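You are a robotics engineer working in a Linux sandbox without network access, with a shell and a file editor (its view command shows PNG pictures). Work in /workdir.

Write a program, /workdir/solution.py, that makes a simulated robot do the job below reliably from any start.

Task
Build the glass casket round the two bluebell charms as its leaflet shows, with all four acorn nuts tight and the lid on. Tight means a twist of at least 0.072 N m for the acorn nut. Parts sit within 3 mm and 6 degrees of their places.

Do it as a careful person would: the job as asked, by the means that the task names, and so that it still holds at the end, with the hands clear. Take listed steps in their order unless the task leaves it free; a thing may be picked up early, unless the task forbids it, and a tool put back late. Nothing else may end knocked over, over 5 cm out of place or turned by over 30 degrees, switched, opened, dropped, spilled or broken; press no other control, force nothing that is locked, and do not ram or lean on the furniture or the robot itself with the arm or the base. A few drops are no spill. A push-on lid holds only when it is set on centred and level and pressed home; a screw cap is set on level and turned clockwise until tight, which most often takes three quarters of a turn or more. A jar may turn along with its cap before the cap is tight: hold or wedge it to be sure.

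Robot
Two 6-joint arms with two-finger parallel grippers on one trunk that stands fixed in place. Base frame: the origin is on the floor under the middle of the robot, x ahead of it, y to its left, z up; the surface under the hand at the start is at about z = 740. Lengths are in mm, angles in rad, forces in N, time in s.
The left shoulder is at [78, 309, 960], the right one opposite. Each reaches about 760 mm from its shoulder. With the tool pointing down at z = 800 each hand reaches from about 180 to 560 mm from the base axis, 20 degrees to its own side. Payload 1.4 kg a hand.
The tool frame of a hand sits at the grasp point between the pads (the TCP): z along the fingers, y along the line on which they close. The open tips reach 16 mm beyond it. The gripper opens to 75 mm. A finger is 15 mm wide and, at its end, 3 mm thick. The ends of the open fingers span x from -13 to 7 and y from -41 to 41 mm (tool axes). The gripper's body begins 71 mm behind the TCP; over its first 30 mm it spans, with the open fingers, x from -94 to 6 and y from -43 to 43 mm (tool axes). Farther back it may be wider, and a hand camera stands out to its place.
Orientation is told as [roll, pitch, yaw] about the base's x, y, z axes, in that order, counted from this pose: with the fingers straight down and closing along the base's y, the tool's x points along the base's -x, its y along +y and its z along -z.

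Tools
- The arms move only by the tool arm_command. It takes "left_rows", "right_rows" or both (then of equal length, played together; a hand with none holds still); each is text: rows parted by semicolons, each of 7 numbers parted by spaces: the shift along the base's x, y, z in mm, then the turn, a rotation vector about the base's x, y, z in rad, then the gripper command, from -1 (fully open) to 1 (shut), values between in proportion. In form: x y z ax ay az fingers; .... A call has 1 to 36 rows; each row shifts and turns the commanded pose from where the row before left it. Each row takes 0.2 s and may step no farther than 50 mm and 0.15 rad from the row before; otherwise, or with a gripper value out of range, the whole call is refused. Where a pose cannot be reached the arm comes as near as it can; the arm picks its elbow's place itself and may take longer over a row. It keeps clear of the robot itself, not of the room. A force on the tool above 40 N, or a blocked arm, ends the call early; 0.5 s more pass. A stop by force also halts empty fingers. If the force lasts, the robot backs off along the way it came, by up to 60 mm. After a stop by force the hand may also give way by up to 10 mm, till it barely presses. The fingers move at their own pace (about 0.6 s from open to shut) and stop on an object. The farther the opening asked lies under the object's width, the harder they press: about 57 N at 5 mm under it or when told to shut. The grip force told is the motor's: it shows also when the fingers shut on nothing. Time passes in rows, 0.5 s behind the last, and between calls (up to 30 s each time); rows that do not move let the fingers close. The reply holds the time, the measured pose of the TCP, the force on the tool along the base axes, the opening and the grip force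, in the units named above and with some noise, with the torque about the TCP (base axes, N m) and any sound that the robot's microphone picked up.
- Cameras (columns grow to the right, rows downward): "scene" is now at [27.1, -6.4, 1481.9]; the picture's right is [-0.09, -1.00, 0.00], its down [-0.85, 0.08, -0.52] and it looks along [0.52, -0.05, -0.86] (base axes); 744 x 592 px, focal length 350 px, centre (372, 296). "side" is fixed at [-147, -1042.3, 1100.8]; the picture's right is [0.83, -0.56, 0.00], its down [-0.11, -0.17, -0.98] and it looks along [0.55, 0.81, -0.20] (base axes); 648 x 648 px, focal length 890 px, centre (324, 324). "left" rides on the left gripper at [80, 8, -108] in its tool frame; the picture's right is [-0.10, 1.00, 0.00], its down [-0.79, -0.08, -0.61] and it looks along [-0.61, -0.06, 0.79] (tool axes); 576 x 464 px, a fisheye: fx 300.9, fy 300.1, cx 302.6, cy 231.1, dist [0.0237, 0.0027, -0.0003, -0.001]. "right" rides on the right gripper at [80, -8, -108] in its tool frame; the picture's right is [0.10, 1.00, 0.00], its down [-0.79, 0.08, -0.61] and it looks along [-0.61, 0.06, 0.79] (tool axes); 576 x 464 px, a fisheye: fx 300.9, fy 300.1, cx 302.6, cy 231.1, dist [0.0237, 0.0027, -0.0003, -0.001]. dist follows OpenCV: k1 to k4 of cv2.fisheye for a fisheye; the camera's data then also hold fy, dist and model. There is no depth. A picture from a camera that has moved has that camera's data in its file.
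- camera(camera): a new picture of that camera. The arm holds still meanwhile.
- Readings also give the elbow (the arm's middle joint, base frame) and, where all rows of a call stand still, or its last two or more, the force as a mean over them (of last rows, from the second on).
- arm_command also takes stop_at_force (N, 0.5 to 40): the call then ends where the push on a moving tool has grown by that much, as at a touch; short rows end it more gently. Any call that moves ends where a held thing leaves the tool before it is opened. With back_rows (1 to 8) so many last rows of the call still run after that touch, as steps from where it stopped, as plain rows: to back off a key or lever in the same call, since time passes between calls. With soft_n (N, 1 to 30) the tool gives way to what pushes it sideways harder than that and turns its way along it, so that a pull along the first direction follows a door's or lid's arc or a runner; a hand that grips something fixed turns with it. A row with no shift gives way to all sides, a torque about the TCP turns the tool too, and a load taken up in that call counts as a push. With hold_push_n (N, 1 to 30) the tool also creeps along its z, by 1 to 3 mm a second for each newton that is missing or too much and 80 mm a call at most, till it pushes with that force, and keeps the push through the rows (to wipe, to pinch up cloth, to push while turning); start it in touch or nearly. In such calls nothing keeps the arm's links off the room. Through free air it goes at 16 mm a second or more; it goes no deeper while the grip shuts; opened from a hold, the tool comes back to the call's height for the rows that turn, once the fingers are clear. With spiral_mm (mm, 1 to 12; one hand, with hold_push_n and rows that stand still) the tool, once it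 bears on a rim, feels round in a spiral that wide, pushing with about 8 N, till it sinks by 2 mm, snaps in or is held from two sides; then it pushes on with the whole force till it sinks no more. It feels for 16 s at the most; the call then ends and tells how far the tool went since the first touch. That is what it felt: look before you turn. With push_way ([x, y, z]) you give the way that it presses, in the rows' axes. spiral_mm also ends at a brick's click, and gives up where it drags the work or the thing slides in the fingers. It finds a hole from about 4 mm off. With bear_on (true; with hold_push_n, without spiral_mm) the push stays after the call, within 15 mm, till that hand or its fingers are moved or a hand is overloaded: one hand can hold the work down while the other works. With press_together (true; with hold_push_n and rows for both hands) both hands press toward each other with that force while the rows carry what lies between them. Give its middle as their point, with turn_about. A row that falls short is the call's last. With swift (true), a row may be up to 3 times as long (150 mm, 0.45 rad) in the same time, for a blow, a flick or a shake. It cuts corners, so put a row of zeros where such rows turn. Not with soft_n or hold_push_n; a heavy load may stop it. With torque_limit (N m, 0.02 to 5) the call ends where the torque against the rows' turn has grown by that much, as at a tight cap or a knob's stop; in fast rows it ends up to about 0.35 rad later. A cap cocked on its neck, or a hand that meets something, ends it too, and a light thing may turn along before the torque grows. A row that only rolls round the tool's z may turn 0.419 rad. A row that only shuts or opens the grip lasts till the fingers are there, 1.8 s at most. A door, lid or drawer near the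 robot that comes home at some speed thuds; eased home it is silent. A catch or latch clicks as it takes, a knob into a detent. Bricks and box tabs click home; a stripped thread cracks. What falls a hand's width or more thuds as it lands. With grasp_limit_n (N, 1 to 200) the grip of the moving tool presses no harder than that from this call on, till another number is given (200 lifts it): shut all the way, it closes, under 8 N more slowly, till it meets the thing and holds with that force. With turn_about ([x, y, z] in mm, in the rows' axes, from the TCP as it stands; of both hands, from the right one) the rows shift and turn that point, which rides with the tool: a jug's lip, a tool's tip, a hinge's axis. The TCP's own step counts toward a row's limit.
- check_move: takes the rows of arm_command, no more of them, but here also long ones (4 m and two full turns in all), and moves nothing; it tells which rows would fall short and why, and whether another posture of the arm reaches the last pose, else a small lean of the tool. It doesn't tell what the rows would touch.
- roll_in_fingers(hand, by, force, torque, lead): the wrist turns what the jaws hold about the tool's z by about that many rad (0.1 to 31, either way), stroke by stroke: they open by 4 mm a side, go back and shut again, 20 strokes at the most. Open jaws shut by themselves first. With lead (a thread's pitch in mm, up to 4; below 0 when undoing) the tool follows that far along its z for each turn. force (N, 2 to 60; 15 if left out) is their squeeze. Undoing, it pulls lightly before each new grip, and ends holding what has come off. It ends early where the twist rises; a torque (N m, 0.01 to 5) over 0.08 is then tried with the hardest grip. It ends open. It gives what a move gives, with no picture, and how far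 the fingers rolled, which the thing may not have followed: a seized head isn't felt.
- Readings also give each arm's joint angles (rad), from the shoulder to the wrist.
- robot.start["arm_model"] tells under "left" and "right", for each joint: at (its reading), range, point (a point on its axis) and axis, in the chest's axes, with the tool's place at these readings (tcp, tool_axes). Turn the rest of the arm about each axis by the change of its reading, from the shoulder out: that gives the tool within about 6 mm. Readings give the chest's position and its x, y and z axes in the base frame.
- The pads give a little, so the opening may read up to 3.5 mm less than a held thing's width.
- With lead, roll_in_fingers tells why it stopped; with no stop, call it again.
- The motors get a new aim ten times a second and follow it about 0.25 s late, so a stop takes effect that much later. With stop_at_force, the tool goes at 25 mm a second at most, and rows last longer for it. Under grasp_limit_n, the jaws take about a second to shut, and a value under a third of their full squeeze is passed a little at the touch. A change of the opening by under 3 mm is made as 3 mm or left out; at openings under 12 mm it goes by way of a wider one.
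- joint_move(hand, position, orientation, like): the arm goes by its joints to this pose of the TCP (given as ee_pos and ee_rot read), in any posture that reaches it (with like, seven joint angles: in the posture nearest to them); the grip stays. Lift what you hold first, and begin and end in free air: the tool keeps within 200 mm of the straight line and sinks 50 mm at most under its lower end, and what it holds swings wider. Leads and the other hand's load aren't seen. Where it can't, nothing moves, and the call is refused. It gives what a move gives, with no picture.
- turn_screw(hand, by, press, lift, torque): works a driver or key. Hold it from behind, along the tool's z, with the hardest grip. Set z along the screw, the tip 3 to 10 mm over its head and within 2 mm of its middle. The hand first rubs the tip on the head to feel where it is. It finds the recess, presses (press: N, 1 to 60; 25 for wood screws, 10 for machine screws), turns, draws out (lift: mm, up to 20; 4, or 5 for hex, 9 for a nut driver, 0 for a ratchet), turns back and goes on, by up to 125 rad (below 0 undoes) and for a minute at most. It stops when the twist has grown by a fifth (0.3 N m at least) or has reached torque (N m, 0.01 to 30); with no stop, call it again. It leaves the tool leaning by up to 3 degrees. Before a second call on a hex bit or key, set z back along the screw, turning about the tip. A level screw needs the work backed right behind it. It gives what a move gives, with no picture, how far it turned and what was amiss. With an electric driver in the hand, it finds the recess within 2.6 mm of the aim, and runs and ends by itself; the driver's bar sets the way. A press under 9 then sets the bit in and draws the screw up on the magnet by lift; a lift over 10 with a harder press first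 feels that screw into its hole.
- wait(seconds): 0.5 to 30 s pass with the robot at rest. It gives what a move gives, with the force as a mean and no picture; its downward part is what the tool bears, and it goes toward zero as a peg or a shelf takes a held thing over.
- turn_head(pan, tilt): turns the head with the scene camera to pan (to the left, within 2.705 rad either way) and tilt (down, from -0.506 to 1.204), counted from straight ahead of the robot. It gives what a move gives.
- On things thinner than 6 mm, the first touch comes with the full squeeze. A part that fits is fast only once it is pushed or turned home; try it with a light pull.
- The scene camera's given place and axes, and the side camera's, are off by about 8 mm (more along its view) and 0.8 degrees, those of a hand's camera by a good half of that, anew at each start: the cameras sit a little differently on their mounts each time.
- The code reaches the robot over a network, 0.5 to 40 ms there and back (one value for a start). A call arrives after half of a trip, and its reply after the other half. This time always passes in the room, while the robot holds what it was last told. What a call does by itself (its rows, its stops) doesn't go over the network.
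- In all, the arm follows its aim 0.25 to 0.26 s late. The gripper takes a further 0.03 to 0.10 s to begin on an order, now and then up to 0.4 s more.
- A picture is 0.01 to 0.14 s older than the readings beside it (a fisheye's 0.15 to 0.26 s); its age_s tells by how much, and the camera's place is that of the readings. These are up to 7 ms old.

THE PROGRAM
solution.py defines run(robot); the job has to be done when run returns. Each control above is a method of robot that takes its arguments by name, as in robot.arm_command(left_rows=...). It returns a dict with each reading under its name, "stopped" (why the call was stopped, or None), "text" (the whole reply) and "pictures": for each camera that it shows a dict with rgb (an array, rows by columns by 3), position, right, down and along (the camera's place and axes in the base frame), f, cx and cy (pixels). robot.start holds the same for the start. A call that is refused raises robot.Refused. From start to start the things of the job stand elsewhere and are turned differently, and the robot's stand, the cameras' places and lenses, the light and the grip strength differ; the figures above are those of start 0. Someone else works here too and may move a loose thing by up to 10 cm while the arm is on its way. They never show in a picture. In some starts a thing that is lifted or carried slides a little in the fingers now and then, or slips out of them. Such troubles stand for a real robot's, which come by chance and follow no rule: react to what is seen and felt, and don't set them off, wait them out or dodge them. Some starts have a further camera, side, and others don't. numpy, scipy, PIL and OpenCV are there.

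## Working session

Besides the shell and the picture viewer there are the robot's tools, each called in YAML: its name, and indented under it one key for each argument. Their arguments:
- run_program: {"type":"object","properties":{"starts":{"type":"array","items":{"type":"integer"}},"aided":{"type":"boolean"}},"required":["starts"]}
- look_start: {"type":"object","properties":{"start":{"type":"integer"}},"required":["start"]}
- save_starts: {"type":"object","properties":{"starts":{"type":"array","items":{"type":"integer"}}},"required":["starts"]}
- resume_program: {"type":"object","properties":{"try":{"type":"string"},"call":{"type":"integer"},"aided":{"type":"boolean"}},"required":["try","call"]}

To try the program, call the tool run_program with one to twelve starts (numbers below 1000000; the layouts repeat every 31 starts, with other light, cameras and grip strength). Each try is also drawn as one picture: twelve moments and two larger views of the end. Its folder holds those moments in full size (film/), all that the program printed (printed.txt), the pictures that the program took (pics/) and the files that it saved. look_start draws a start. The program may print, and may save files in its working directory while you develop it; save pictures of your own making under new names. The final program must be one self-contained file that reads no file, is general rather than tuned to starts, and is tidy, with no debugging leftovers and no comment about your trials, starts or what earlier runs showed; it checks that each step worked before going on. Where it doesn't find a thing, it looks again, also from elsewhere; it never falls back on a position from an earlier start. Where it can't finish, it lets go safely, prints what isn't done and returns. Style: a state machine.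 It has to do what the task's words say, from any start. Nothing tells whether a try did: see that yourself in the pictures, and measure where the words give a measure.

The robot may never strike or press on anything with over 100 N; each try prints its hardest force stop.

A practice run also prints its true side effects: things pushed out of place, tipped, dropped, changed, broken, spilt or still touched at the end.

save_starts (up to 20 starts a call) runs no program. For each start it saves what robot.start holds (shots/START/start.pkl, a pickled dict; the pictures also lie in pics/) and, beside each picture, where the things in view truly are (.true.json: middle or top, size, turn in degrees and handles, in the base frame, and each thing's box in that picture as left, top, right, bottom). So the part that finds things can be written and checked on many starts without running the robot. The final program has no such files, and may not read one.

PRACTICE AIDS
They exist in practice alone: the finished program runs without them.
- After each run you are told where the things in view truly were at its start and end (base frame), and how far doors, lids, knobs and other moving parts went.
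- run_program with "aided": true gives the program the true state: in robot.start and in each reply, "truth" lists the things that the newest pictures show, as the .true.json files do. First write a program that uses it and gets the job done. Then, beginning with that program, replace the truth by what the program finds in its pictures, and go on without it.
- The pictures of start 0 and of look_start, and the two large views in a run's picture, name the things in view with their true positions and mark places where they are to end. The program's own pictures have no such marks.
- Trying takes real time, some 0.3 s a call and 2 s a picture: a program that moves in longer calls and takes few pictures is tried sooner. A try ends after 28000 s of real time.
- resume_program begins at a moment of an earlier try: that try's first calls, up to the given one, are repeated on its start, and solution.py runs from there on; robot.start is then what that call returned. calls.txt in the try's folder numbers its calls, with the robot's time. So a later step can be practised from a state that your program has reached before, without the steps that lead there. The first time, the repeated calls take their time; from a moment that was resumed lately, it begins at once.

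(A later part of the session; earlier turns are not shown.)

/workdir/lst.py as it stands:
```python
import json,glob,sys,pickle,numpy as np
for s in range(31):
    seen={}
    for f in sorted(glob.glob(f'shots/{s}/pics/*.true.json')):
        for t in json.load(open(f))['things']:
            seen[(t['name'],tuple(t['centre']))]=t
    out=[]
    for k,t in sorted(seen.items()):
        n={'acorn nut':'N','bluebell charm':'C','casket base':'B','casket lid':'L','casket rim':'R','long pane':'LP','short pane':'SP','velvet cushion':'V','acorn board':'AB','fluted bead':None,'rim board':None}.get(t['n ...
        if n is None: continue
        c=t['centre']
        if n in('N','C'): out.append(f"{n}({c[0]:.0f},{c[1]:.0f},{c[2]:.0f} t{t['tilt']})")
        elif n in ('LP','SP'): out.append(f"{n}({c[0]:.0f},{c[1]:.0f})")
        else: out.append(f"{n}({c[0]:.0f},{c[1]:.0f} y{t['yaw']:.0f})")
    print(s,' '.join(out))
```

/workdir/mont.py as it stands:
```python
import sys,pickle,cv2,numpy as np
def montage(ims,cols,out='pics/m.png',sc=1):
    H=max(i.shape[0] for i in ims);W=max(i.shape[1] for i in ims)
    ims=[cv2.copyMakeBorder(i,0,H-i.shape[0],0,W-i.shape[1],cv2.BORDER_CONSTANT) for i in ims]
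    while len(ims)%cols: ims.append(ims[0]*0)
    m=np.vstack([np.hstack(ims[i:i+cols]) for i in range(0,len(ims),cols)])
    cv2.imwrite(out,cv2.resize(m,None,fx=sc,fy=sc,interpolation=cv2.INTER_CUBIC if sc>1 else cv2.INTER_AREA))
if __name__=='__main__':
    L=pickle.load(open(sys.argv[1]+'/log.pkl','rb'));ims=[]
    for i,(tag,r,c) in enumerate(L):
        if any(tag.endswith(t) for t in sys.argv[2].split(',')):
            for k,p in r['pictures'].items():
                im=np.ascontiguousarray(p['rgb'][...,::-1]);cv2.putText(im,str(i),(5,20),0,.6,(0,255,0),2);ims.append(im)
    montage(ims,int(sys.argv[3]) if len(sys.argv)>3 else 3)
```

run_program:
  starts: [3]
  aided: true

```text
start 3: the program ran to its end; ended at 100 s after 76 calls; force stops 0; side effects: none; picture: runs/005_start3/film.png
truly, at the start (base frame, mm): casket base middle [569.0, 60.0, 773.0], turned 93.0 degrees; velvet cushion middle [460.0, 72.0, 746.0], turned 80.0 degrees; bluebell charm middle [715.0, -251.0, 746.0], turned 82.0 degrees; bluebell charm middle [660.0, -382.0, 746.0], turned 86.0 degrees; long pane middle [509.0, 225.0, 771.0], turned -100.0 degrees; short pane middle [462.0, 233.0, 771.0], turned -100.0 degrees; long pane middle [414.0, 241.0, 771.0], turned -100.0 degrees; short pane middle [367.0, 249.0, 771.0], turned -100.0 degrees; casket rim middle [586.0, -115.0, 759.0], turned -81.0 degrees; casket lid middle [398.0, -65.0, 753.0], turned 165.0 degrees; acorn nut middle [422.0, -248.0, 754.0], turned 59.0 degrees; acorn nut middle [353.0, -335.0, 747.0], turned 147.0 degrees; acorn nut middle [492.0, -306.0, 746.0], turned -142.0 degrees; acorn nut middle [530.0, -209.0, 749.0], turned 82.0 degrees; acorn board middle [514.0, -260.0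, 744.0], turned -92.0 degrees; fluted bead middle [460.0, -395.0, 752.0], turned 0.0 degrees
truly, at the end (base frame, mm): casket base middle [569.0, 60.0, 773.0], turned 93.0 degrees; velvet cushion middle [460.0, 72.0, 746.0], turned 80.0 degrees; bluebell charm middle [715.0, -251.0, 746.0], turned 82.0 degrees; bluebell charm middle [660.0, -382.0, 746.0], turned 86.0 degrees; long pane middle [509.0, 225.0, 771.0], turned -100.0 degrees; short pane middle [462.0, 233.0, 771.0], turned -100.0 degrees; long pane middle [414.0, 241.0, 771.0], turned -100.0 degrees; short pane middle [367.0, 249.0, 771.0], turned -100.0 degrees; casket rim middle [586.0, -115.0, 759.0], turned -81.0 degrees; casket lid middle [398.0, -65.0, 753.0], turned 165.0 degrees; acorn nut middle [422.0, -248.0, 754.0], turned 59.0 degrees; acorn nut middle [353.0, -335.0, 747.0], turned 147.0 degrees; acorn nut middle [492.0, -306.0, 746.0], turned -142.0 degrees; acorn nut middle [530.0, -209.0, 749.0], turned 82.0 degrees; acorn board middle [514.0, -260.0, 744.0], turned -92.0 degrees; fluted bead middle [460.0, -395.0, 752.0], turned 0.0 degrees
 rim 15 20 [ 599.18 -111.47  839.46] -8.214691540494073 0.2051710078601731
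right t 55.6 cmd [ 587.45 -114.61  824.01] err [-0.95 -0.79 -4.61] [ 0.26  0.76 -0.27] F [1.0, -0.1, -0.6] gap 75.0 None []
right t 57.8 cmd [ 585.04 -116.15  824.01] err [-0.74  0.65  1.89] [ 0.17 -0.14 -0.21] F [-2.3, -0.8, 0.6] gap 75.0 None []
right t 60.5 cmd [ 450 -150  900] err [-0.1  0.1  1.1] [ 0.52 -0.4   0.17] F [-0.8, -0.3, -0.3] gap 75.0 None []
right t 63.6 cmd [400.59 -55.34 820.  ] err [ 0.91 -0.96  1.1 ] [ 0.22 -0.06  0.  ] F [0.2, 0.6, 0.4] gap 75.0 None []
right t 66.4 cmd [417.32 -59.82 820.  ] err [-0.32  0.32  0.1 ] [ 0.35 -0.2   0.41] F [-0.6, 0.1, 1.3] gap 75.0 None []
right t 69.0 cmd [406.85 -62.63 807.59] err [ 0.65 -1.77 -3.69] [-0.19  0.7  -0.1 ] F [1.2, 0.9, -0.2] gap 75.0 None []
skip lid 60 60 [404.34 -54.02 811.96] 280.3746058522428 0.6202188087771678
right t 71.3 cmd [ 400 -200  900] err [ 0.  -1.6  1.4] [ 0.29 -0.29  0.12] F [-1.2, 0.5, -1.3] gap 75.0 None []
right t 73.2 cmd [ 358. -335.  782.] err [ 3.  -2.2  2. ] [-0.11 -0.29 -0.11] F [0.1, -0.8, 1.5] gap 75.0 None []
right t 76.0 cmd [ 355.58 -330.71  782.  ] err [-0.58 -1.29 -2.1 ] [ 0.2   0.55 -0.33] F [-0.6, 0.4, -0.5] gap 75.0 None []
right t 80.0 cmd [ 361.68 -340.22  781.6 ] err [ 1.92 -1.38  0.7 ] [ 0.21 -0.25  0.03] F [0.3, 0.3, 0.2] gap 75.0 None []
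right t 83.7 cmd [ 358.22 -326.32  781.6 ] err [ 0.48 -1.08  0.2 ] [ 0.18  0.09 -0.18] F [-0.5, 0.6, 0.6] gap 75.0 None []
right t 86.6 cmd [ 400 -250  850] err [ 1.1 -0.7  1.7] [ 0.29 -0.17  0.12] F [-2.8, -0.8, -0.2] gap 75.0 None []
right t 89.0 cmd [ 426.13 -250.48  785.65] err [ 1.47 -0.92  1.45] [ 0.56 -0.23  0.35] F [0.8, -0.1, 0.3] gap 75.0 None []
right t 91.2 cmd [ 532.29 -208.6   784.98] err [ 2.51 -0.9   2.22] [ 0.27 -0.38  0.03] F [-4.5, -0.7, 0.4] gap 75.0 None []
right t 92.6 cmd [ 550 -300  850] err [ 0.9 -2.1 -3.6] [-0.    0.61  0.06] F [0.3, -0.6, -0.5] gap 75.0 None []
right t 94.3 cmd [ 646.16 -382.    793.97] err [ 2.24 -3.2   3.43] [-0.1  -0.08  0.17] F [-2.7, 1.2, -0.2] gap 75.0 None []
right t 96.0 cmd [ 693.74 -251.    790.9 ] err [ 0.06 -1.4   4.7 ] [ 0.22 -0.16  0.41] F [-0.6, -0.6, 0.3] gap 75.0 None []
right t 97.8 cmd [ 656.3  -382.    792.26] err [-1.7   0.1  -4.66] [ 0.08  0.73 -0.31] F [2.1, -0.6, -1.2] gap 75.0 None []
skip charm 0 60 [ 704.02 -251.    790.98] 75.83278989814914 0.9991468538861119
right t 100.4 cmd [ 400 -250  950] err [-0.6 -1.4 -3.2] [ 0.11  0.63 -0.  ] F [0.8, 0.0, -0.2] gap 75.0 None []
```

```bash
cd /workdir; python3 mont.py runs/005_start3 base,post 3; cp pics/m.png pics/m1.png; python3 mont.py runs/005_start3 cushion,pane,leaf 3; cp pics/m.png pics/m2.png;  python3 mont.py runs/005_start3 rim,lid,nut,charm 3
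```

```text
(no output)
```

View /workdir/pics/m1.png

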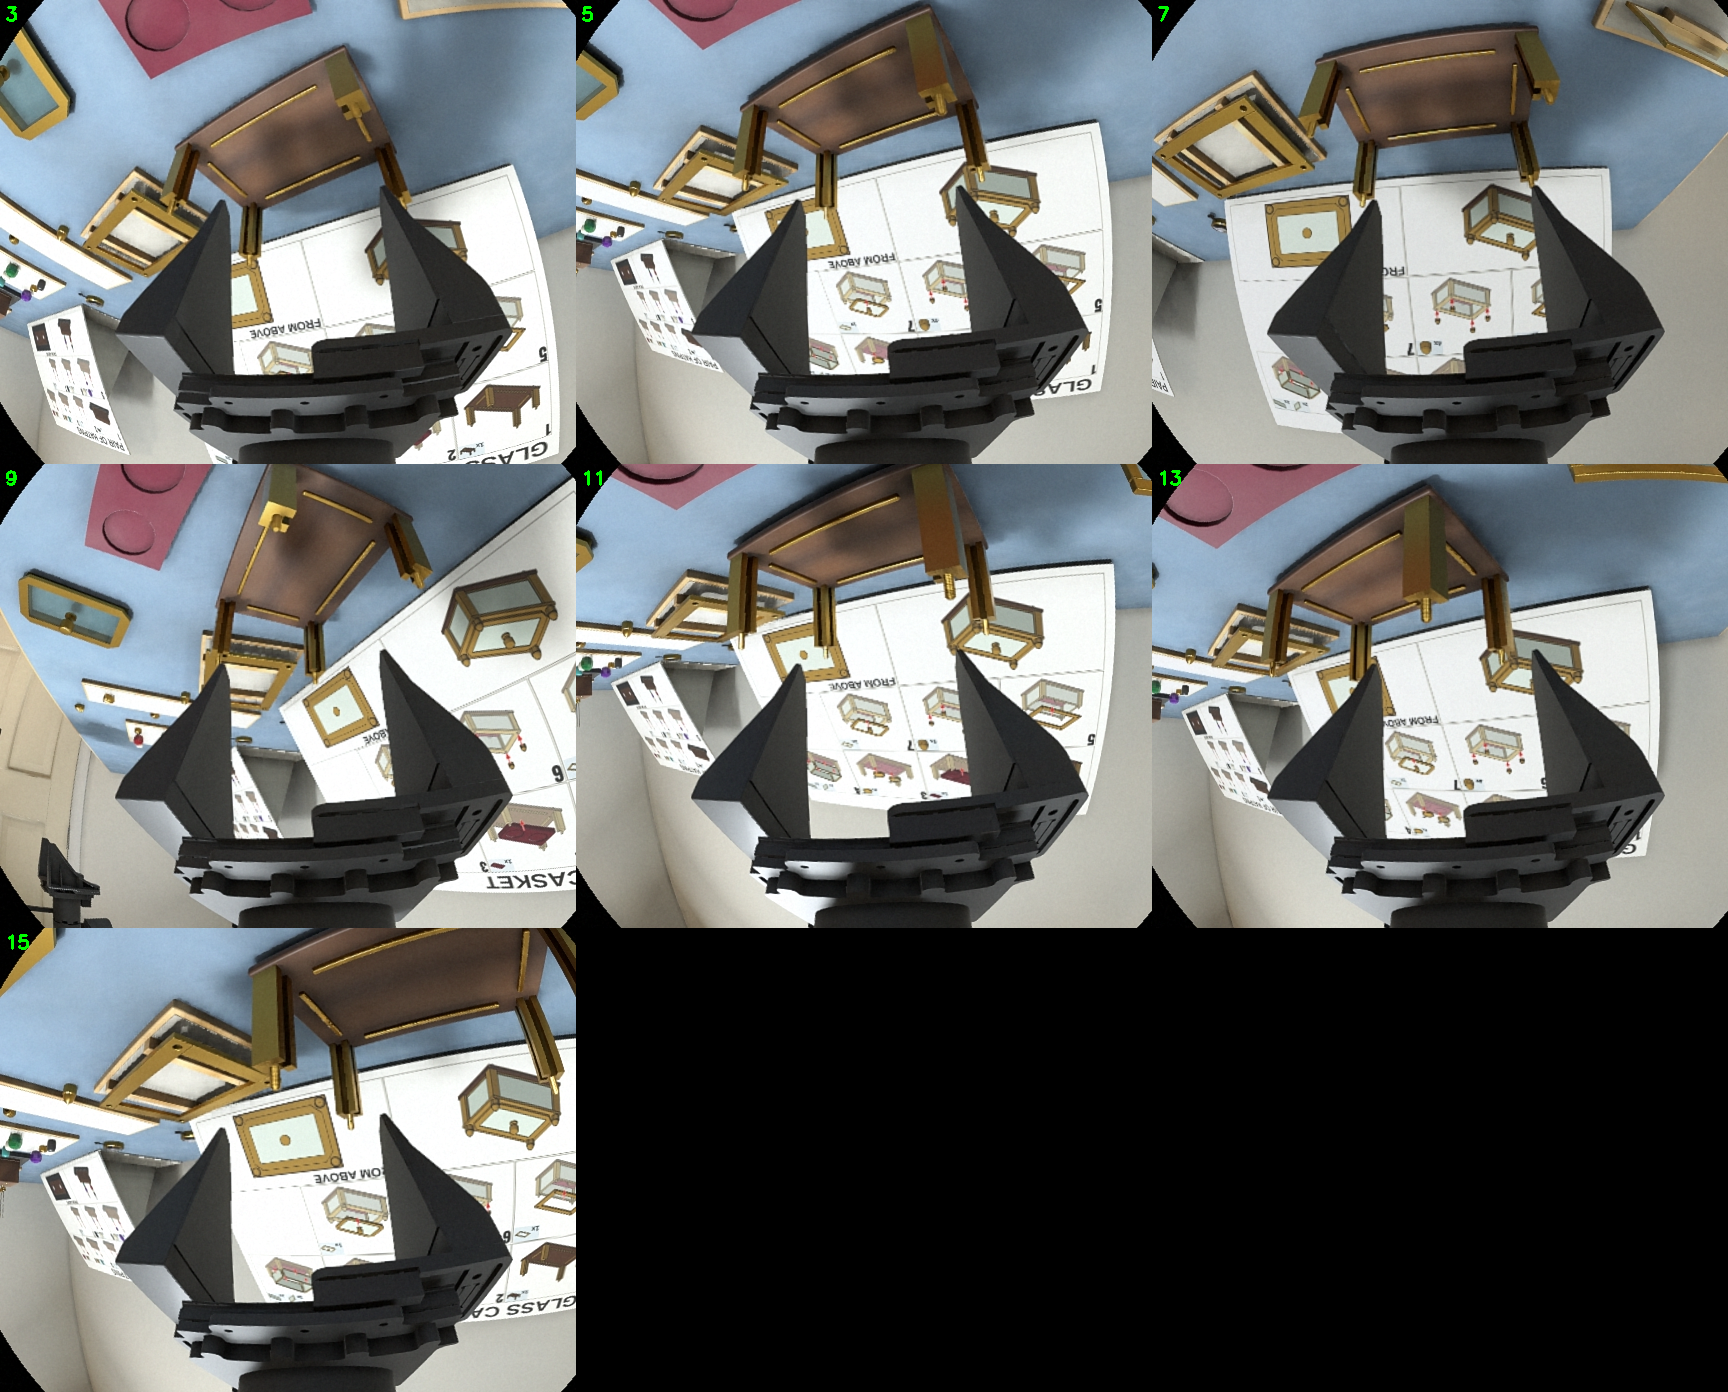

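View /workdir/pics/m2.png

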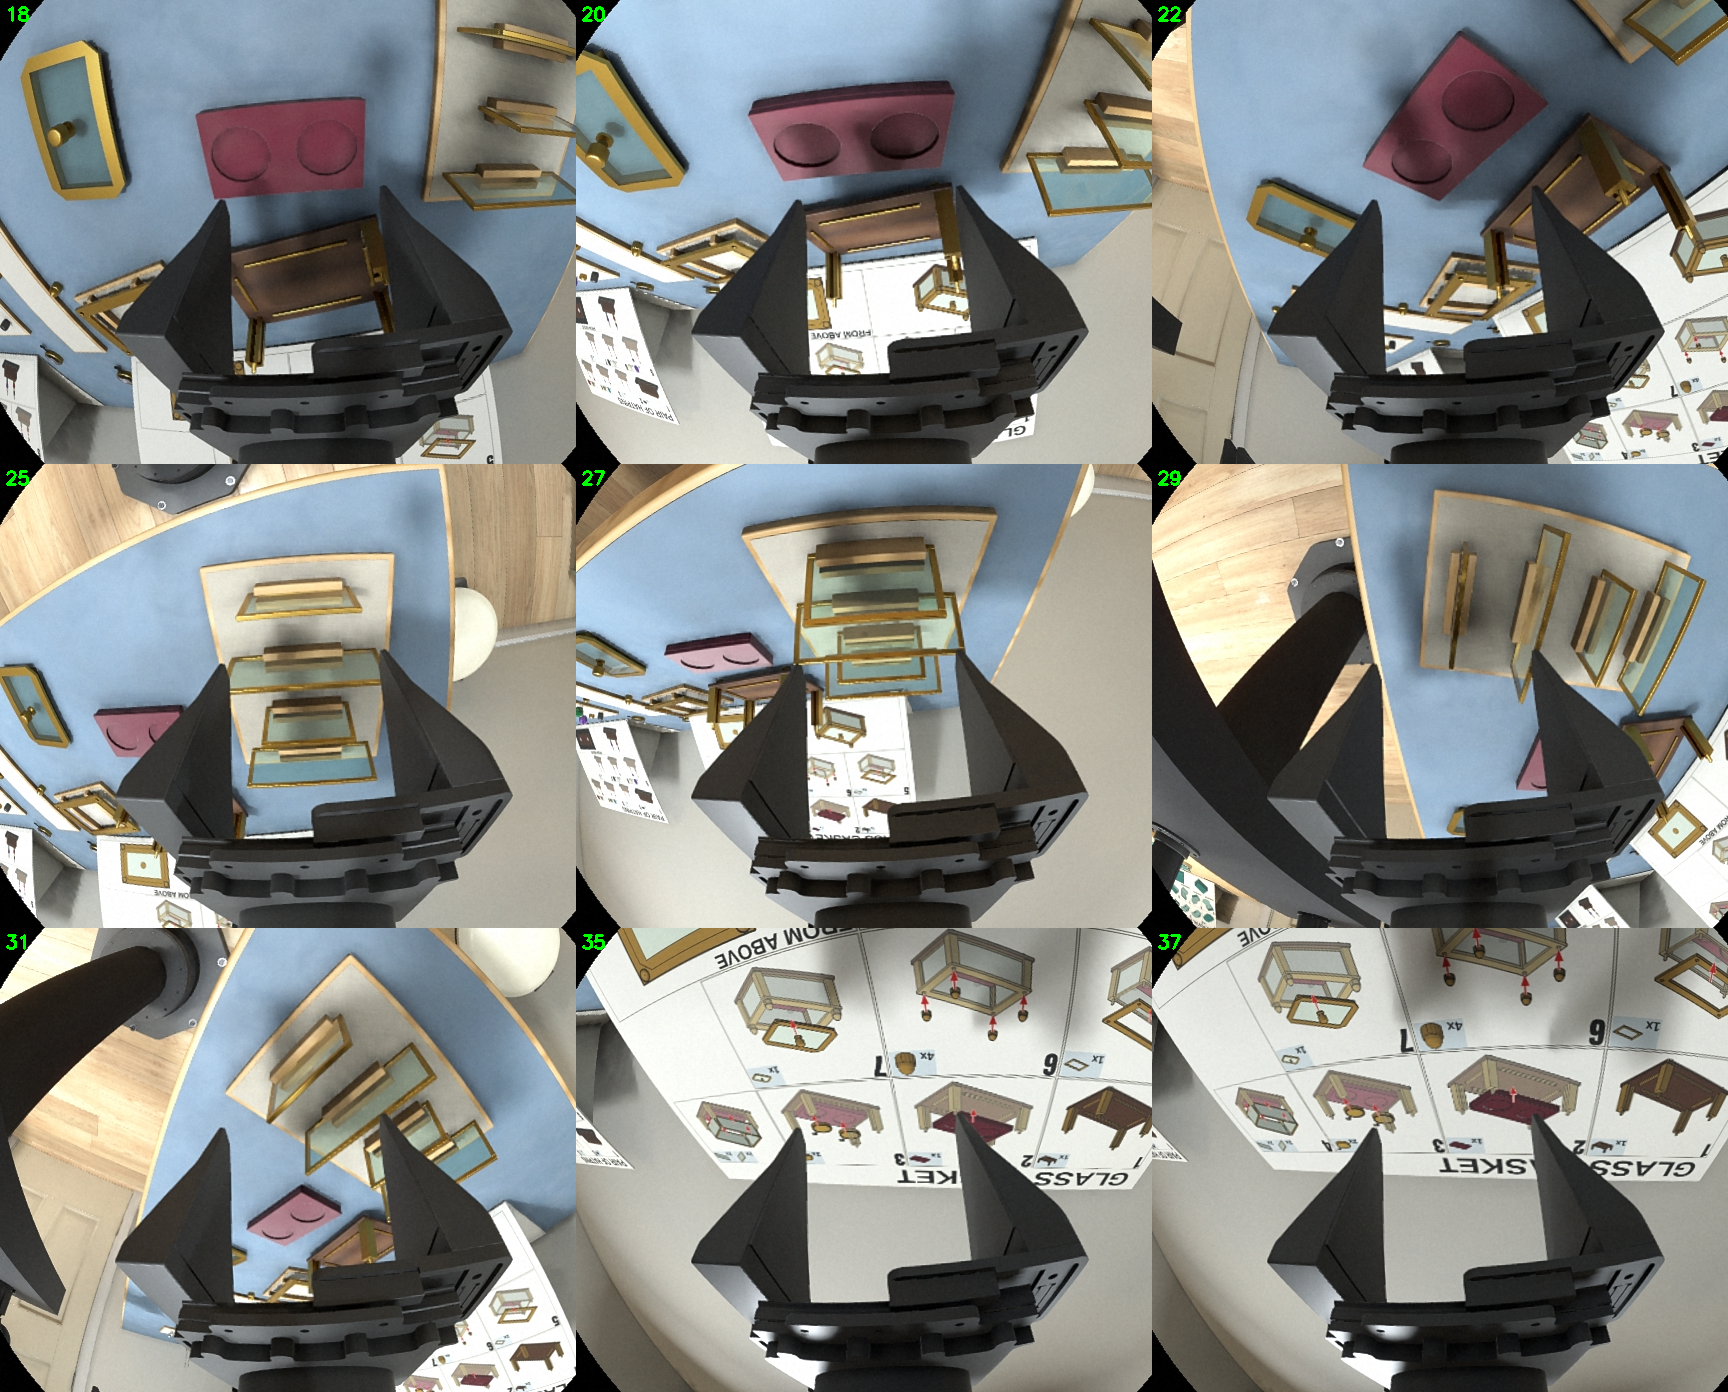

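View /workdir/pics/m.png

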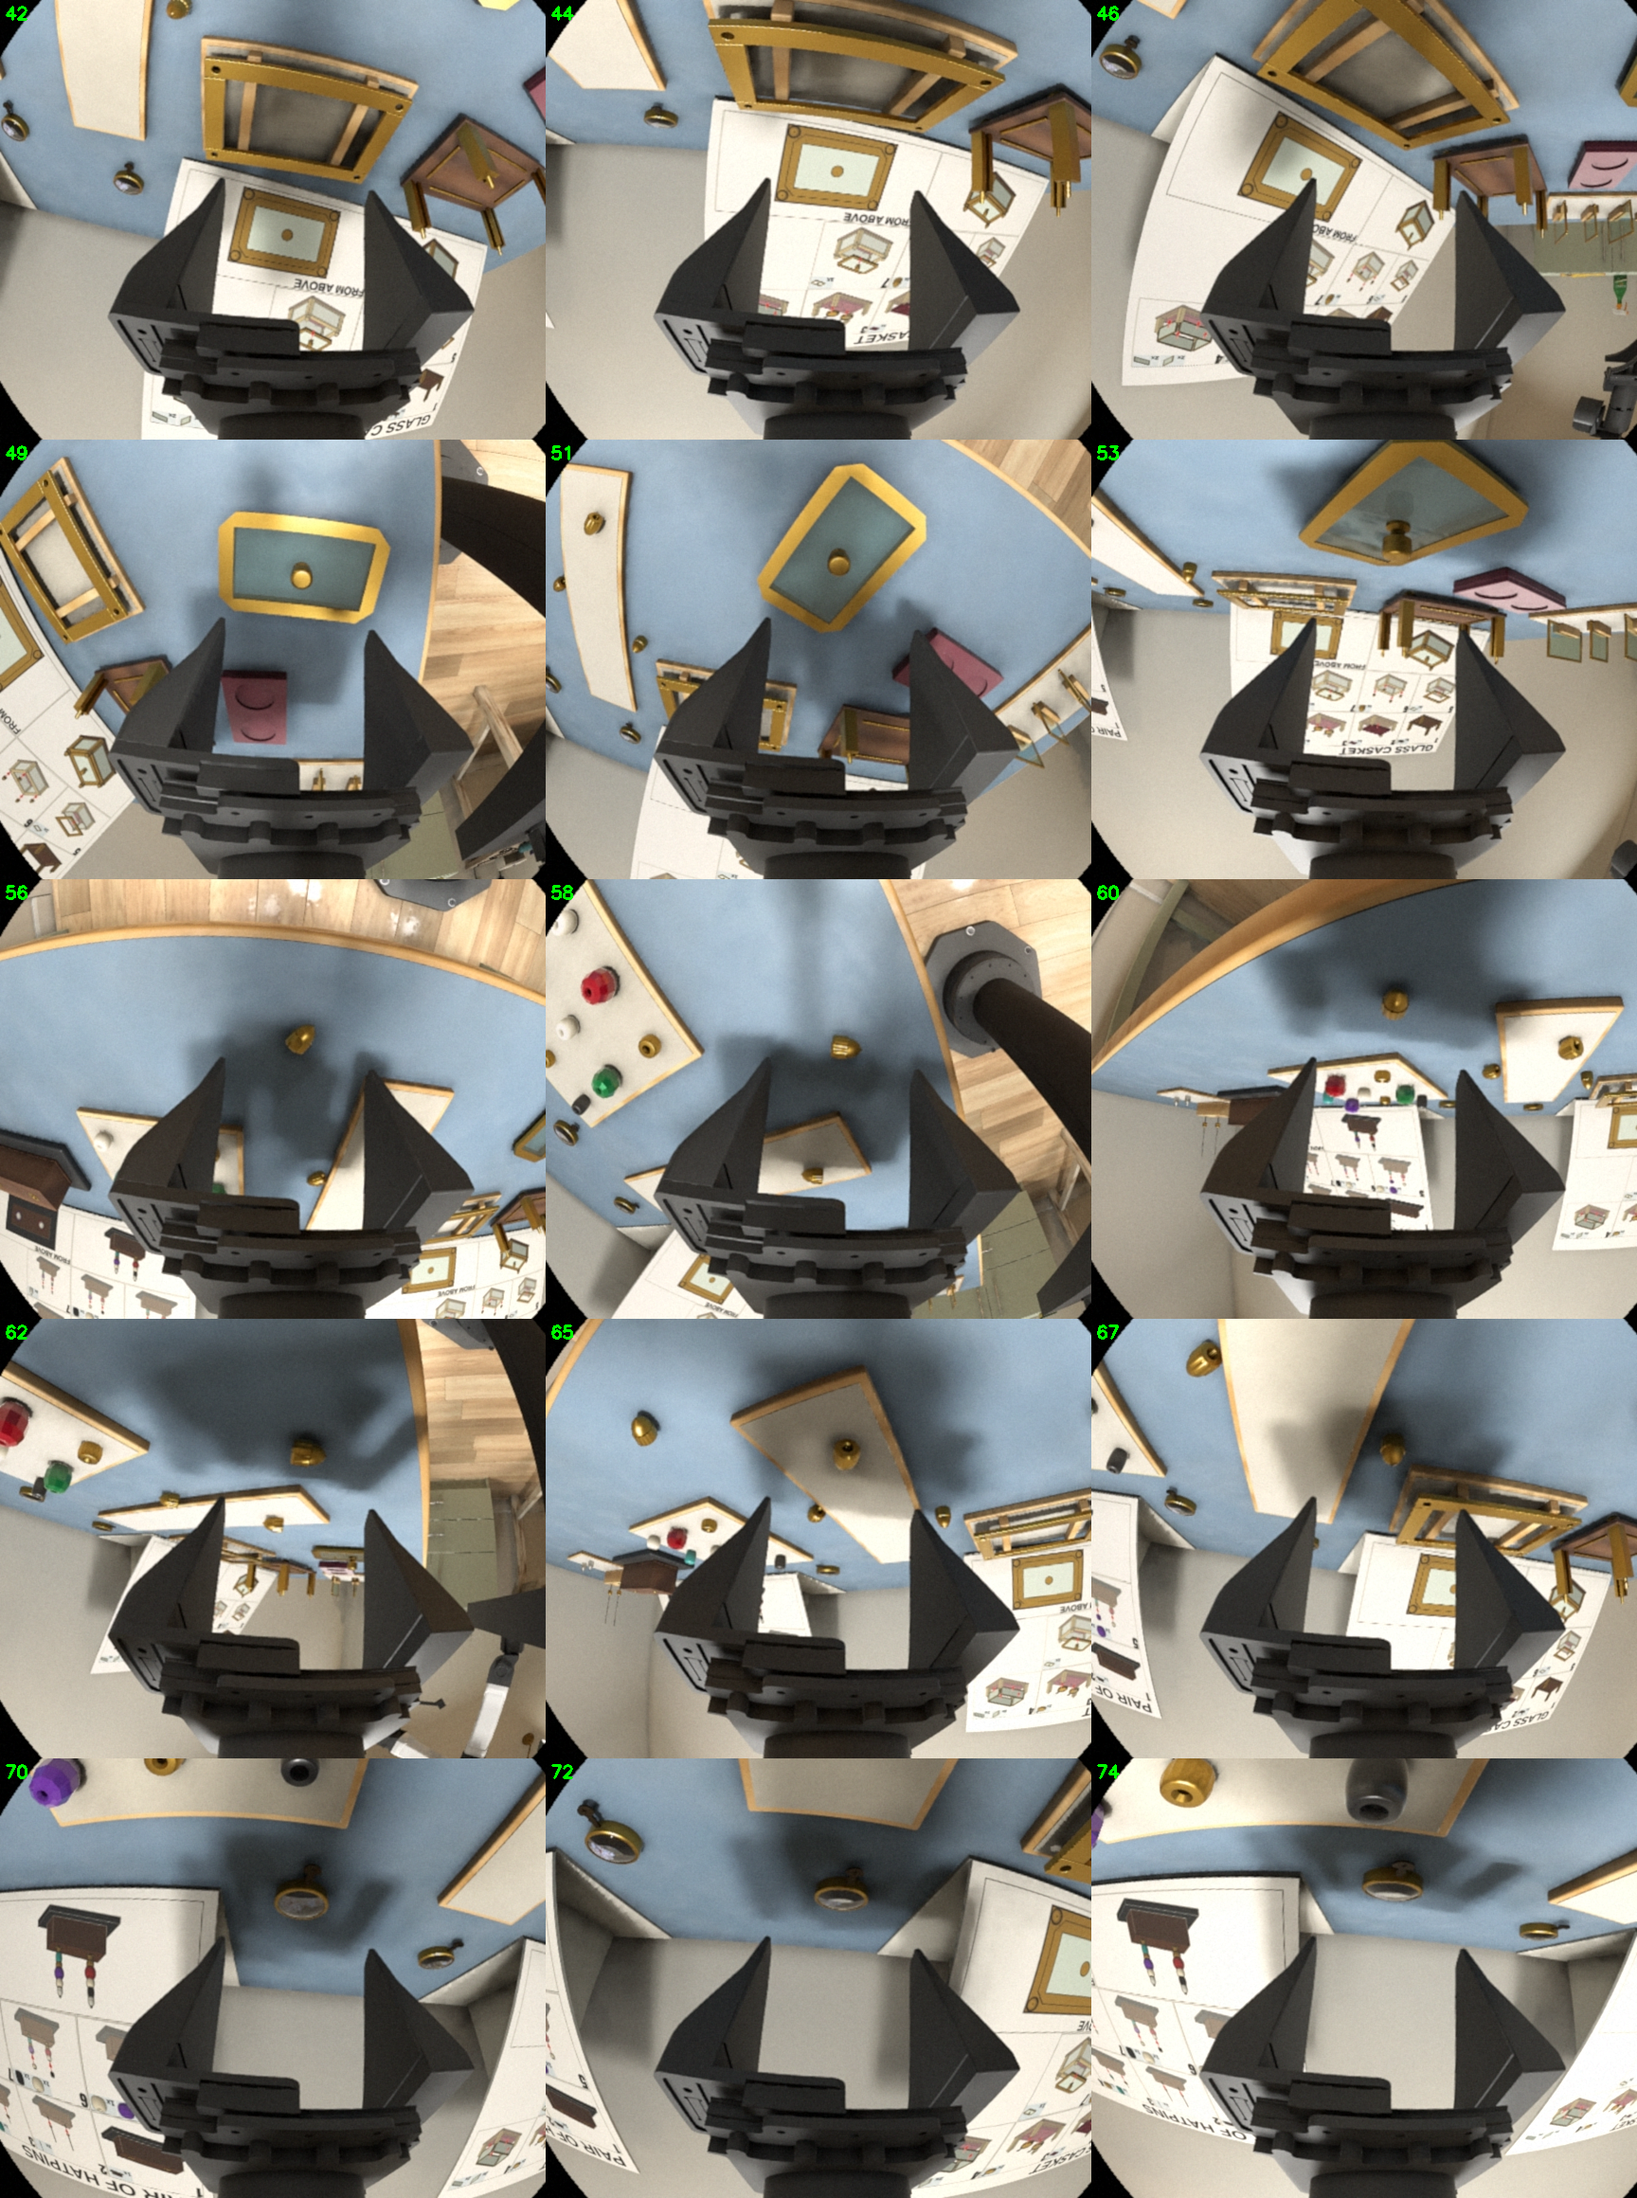

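```bash
cd /workdir; cat > crop.py <<'E'
import pickle,cv2,numpy as np
from mont import montage
def load(d): return pickle.load(open(d+'/log.pkl','rb'))
def pic(L,i): return list(L[i][1]['pictures'].values())[0]
def crop(p,cx,cy,w,h,s,flip=False,gain=1):
    a=p['rgb'][...,::-1]
    M=np.array([[1/s,0,cx-w/2],[0,1/s,cy-h/2]])
    a=cv2.warpAffine(np.ascontiguousarray(a),M,(int(w*s),int(h*s)),flags=cv2.INTER_LANCZOS4|cv2.WARP_INVERSE_MAP)
    a=np.clip(255*(a/255.)**(1/gain),0,255).astype(np.uint8)
    return np.ascontiguousarray(a[::-1,::-1]) if flip else a
E
python3 -c "
from crop import *
L=load('runs/005_start3')
L4=load('runs/004_start3')
ims=[crop(pic(L,37),212,170,120,90,5,1),crop(pic(L,35),255,190,120,90,5,1),crop(pic(L,35),330,140,60,45,10,1),crop(pic(L,3),350,95,80,60,7.5,0,1.4),crop(pic(L,9),280,45,80,60,7.5,0,1.4),crop(pic(L,13),275,125,120,90,5,0,1.4)]
montage(ims,3)
"
```

```text
(no output)
```

View /workdir/pics/m.png

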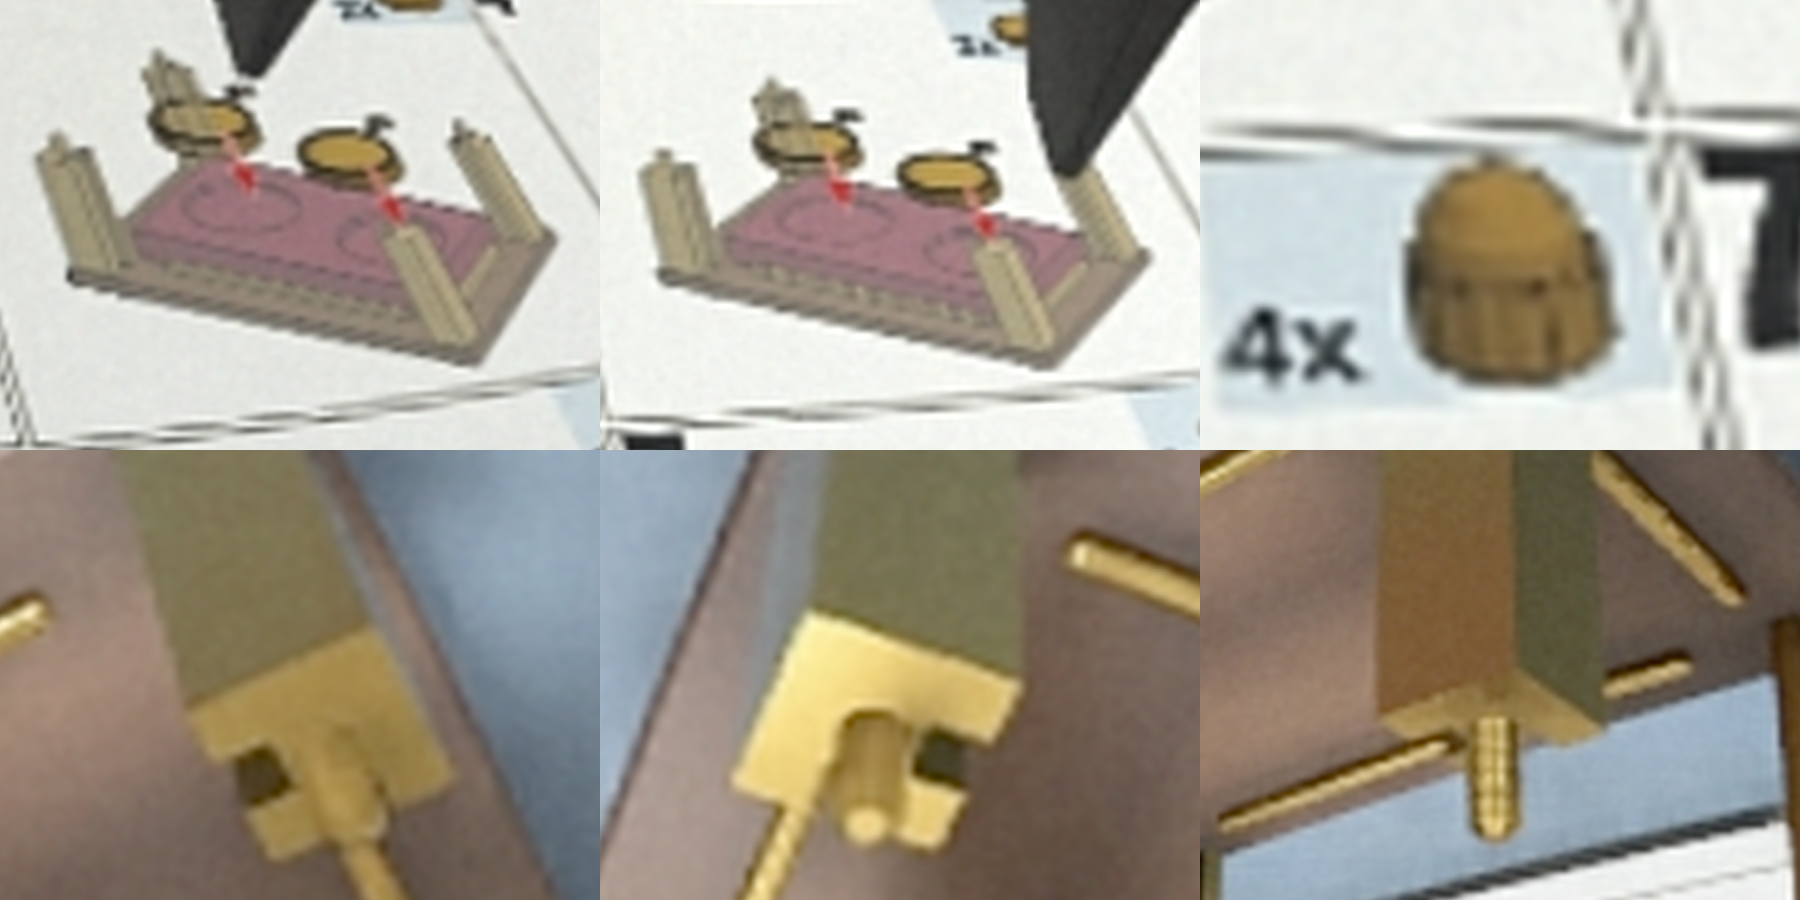

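```bash
cd /workdir
cat > dev/vis0.py <<'E'
import cv2, numpy as np
from scipy.spatial.transform import Rotation as Rot
from scipy.ndimage import map_coordinates
def rv(v): return Rot.from_rotvec(v).as_matrix()
def lg(R): return Rot.from_matrix(R).as_rotvec()
def pose(R=None,p=(0,0,0)):
    T=np.eye(4); T[:3,3]=p
    if R is not None: T[:3,:3]=R
    return T
def inv(T): return pose(T[:3,:3].T,-T[:3,:3].T@T[:3,3])
def app(T,P): return np.asarray(P,float)@T[:3,:3].T+T[:3,3]
def flat(x,y,z,a): return pose(rv([0,0,a]),(x,y,z))
def delta(v): return pose(rv(v[3:]),v[:3])
class View:
    def __init__(s,p):
        s.rgb=p['rgb']; s.fx=p['f']; s.fy=p.get('fy',p['f']); s.cx=p['cx']; s.cy=p['cy']; s.k=p.get('dist')
        R=np.array([p['right'],p['down'],p['along']],float).T
        s.T=pose(Rot.from_matrix(R).as_matrix(),p['position'])
        s.h,s.w=s.rgb.shape[:2]
        s.img=cv2.GaussianBlur(s.rgb.astype(np.float32),(0,0),0.6)
    def proj(s,P):
        x,y,z=P[...,0],P[...,1],P[...,2]
        if s.k is None: m=1/np.maximum(z,1e-3)
        else:
            r=np.maximum(np.hypot(x,y),1e-9); t=np.arctan2(r,z); t2=np.minimum(t*t,2.5); k=s.k
            m=t*(1+t2*(k[0]+t2*(k[1]+t2*(k[2]+t2*k[3]))))/r
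        return np.stack([s.cx+s.fx*x*m,s.cy+s.fy*y*m],-1)
    def ray(s,uv):
        uv=np.asarray(uv,float); x=(uv[...,0]-s.cx)/s.fx; y=(uv[...,1]-s.cy)/s.fy
        if s.k is None:
            d=np.stack([x,y,np.ones_like(x)],-1); return d/np.linalg.norm(d,axis=-1,keepdims=True)
        r=np.maximum(np.hypot(x,y),1e-9); t=r.copy(); k=s.k
        for _ in range(8):
            t2=t*t; t=r/(1+t2*(k[0]+t2*(k[1]+t2*(k[2]+t2*k[3]))))
        return np.stack([x/r*np.sin(t),y/r*np.sin(t),np.cos(t)],-1)
    def sample(s,uv,img=None):
        img=s.img if img is None else img
        sh=uv.shape[:-1]; m=uv.reshape(-1,sh[-1],2).astype(np.float32)
        o=cv2.remap(img,m[...,0].copy(),m[...,1].copy(),cv2.INTER_LINEAR,borderMode=cv2.BORDER_REPLICATE)
        return o.reshape(sh+img.shape[2:])
    def ortho(s,Tco,xr,yr,z,res):
        X,Y=np.meshgrid(np.arange(xr[0],xr[1],res),np.arange(yr[0],yr[1],res))
        uv=s.proj(app(Tco,np.stack([X,Y,0*X+z],-1))).astype(np.float32)
        return cv2.remap(s.rgb,uv[...,0].copy(),uv[...,1].copy(),cv2.INTER_CUBIC)
E
python3 -c "
from crop import *
L=load('runs/005_start3')
def grid(a,cx,cy,w,h,s,st=10):
    for x in range(int(np.ceil((cx-w/2)/st))*st,int(cx+w/2),st):
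        X=int((x-cx+w/2)*s); cv2.line(a,(X,0),(X,8),(0,255,0)); cv2.putText(a,str(x),(X-10,20),0,.35,(0,255,0))
    for y in range(int(np.ceil((cy-h/2)/st))*st,int(cy+h/2),st):
        Y=int((y-cy+h/2)*s); cv2.line(a,(0,Y),(8,Y),(0,255,0)); cv2.putText(a,str(y),(10,Y+4),0,.35,(0,255,0))
    return a
montage([grid(crop(pic(L,3),290,155,280,240,4,0,1.3),290,155,280,240,4,20)],1)
"
```

```text
(no output)
```

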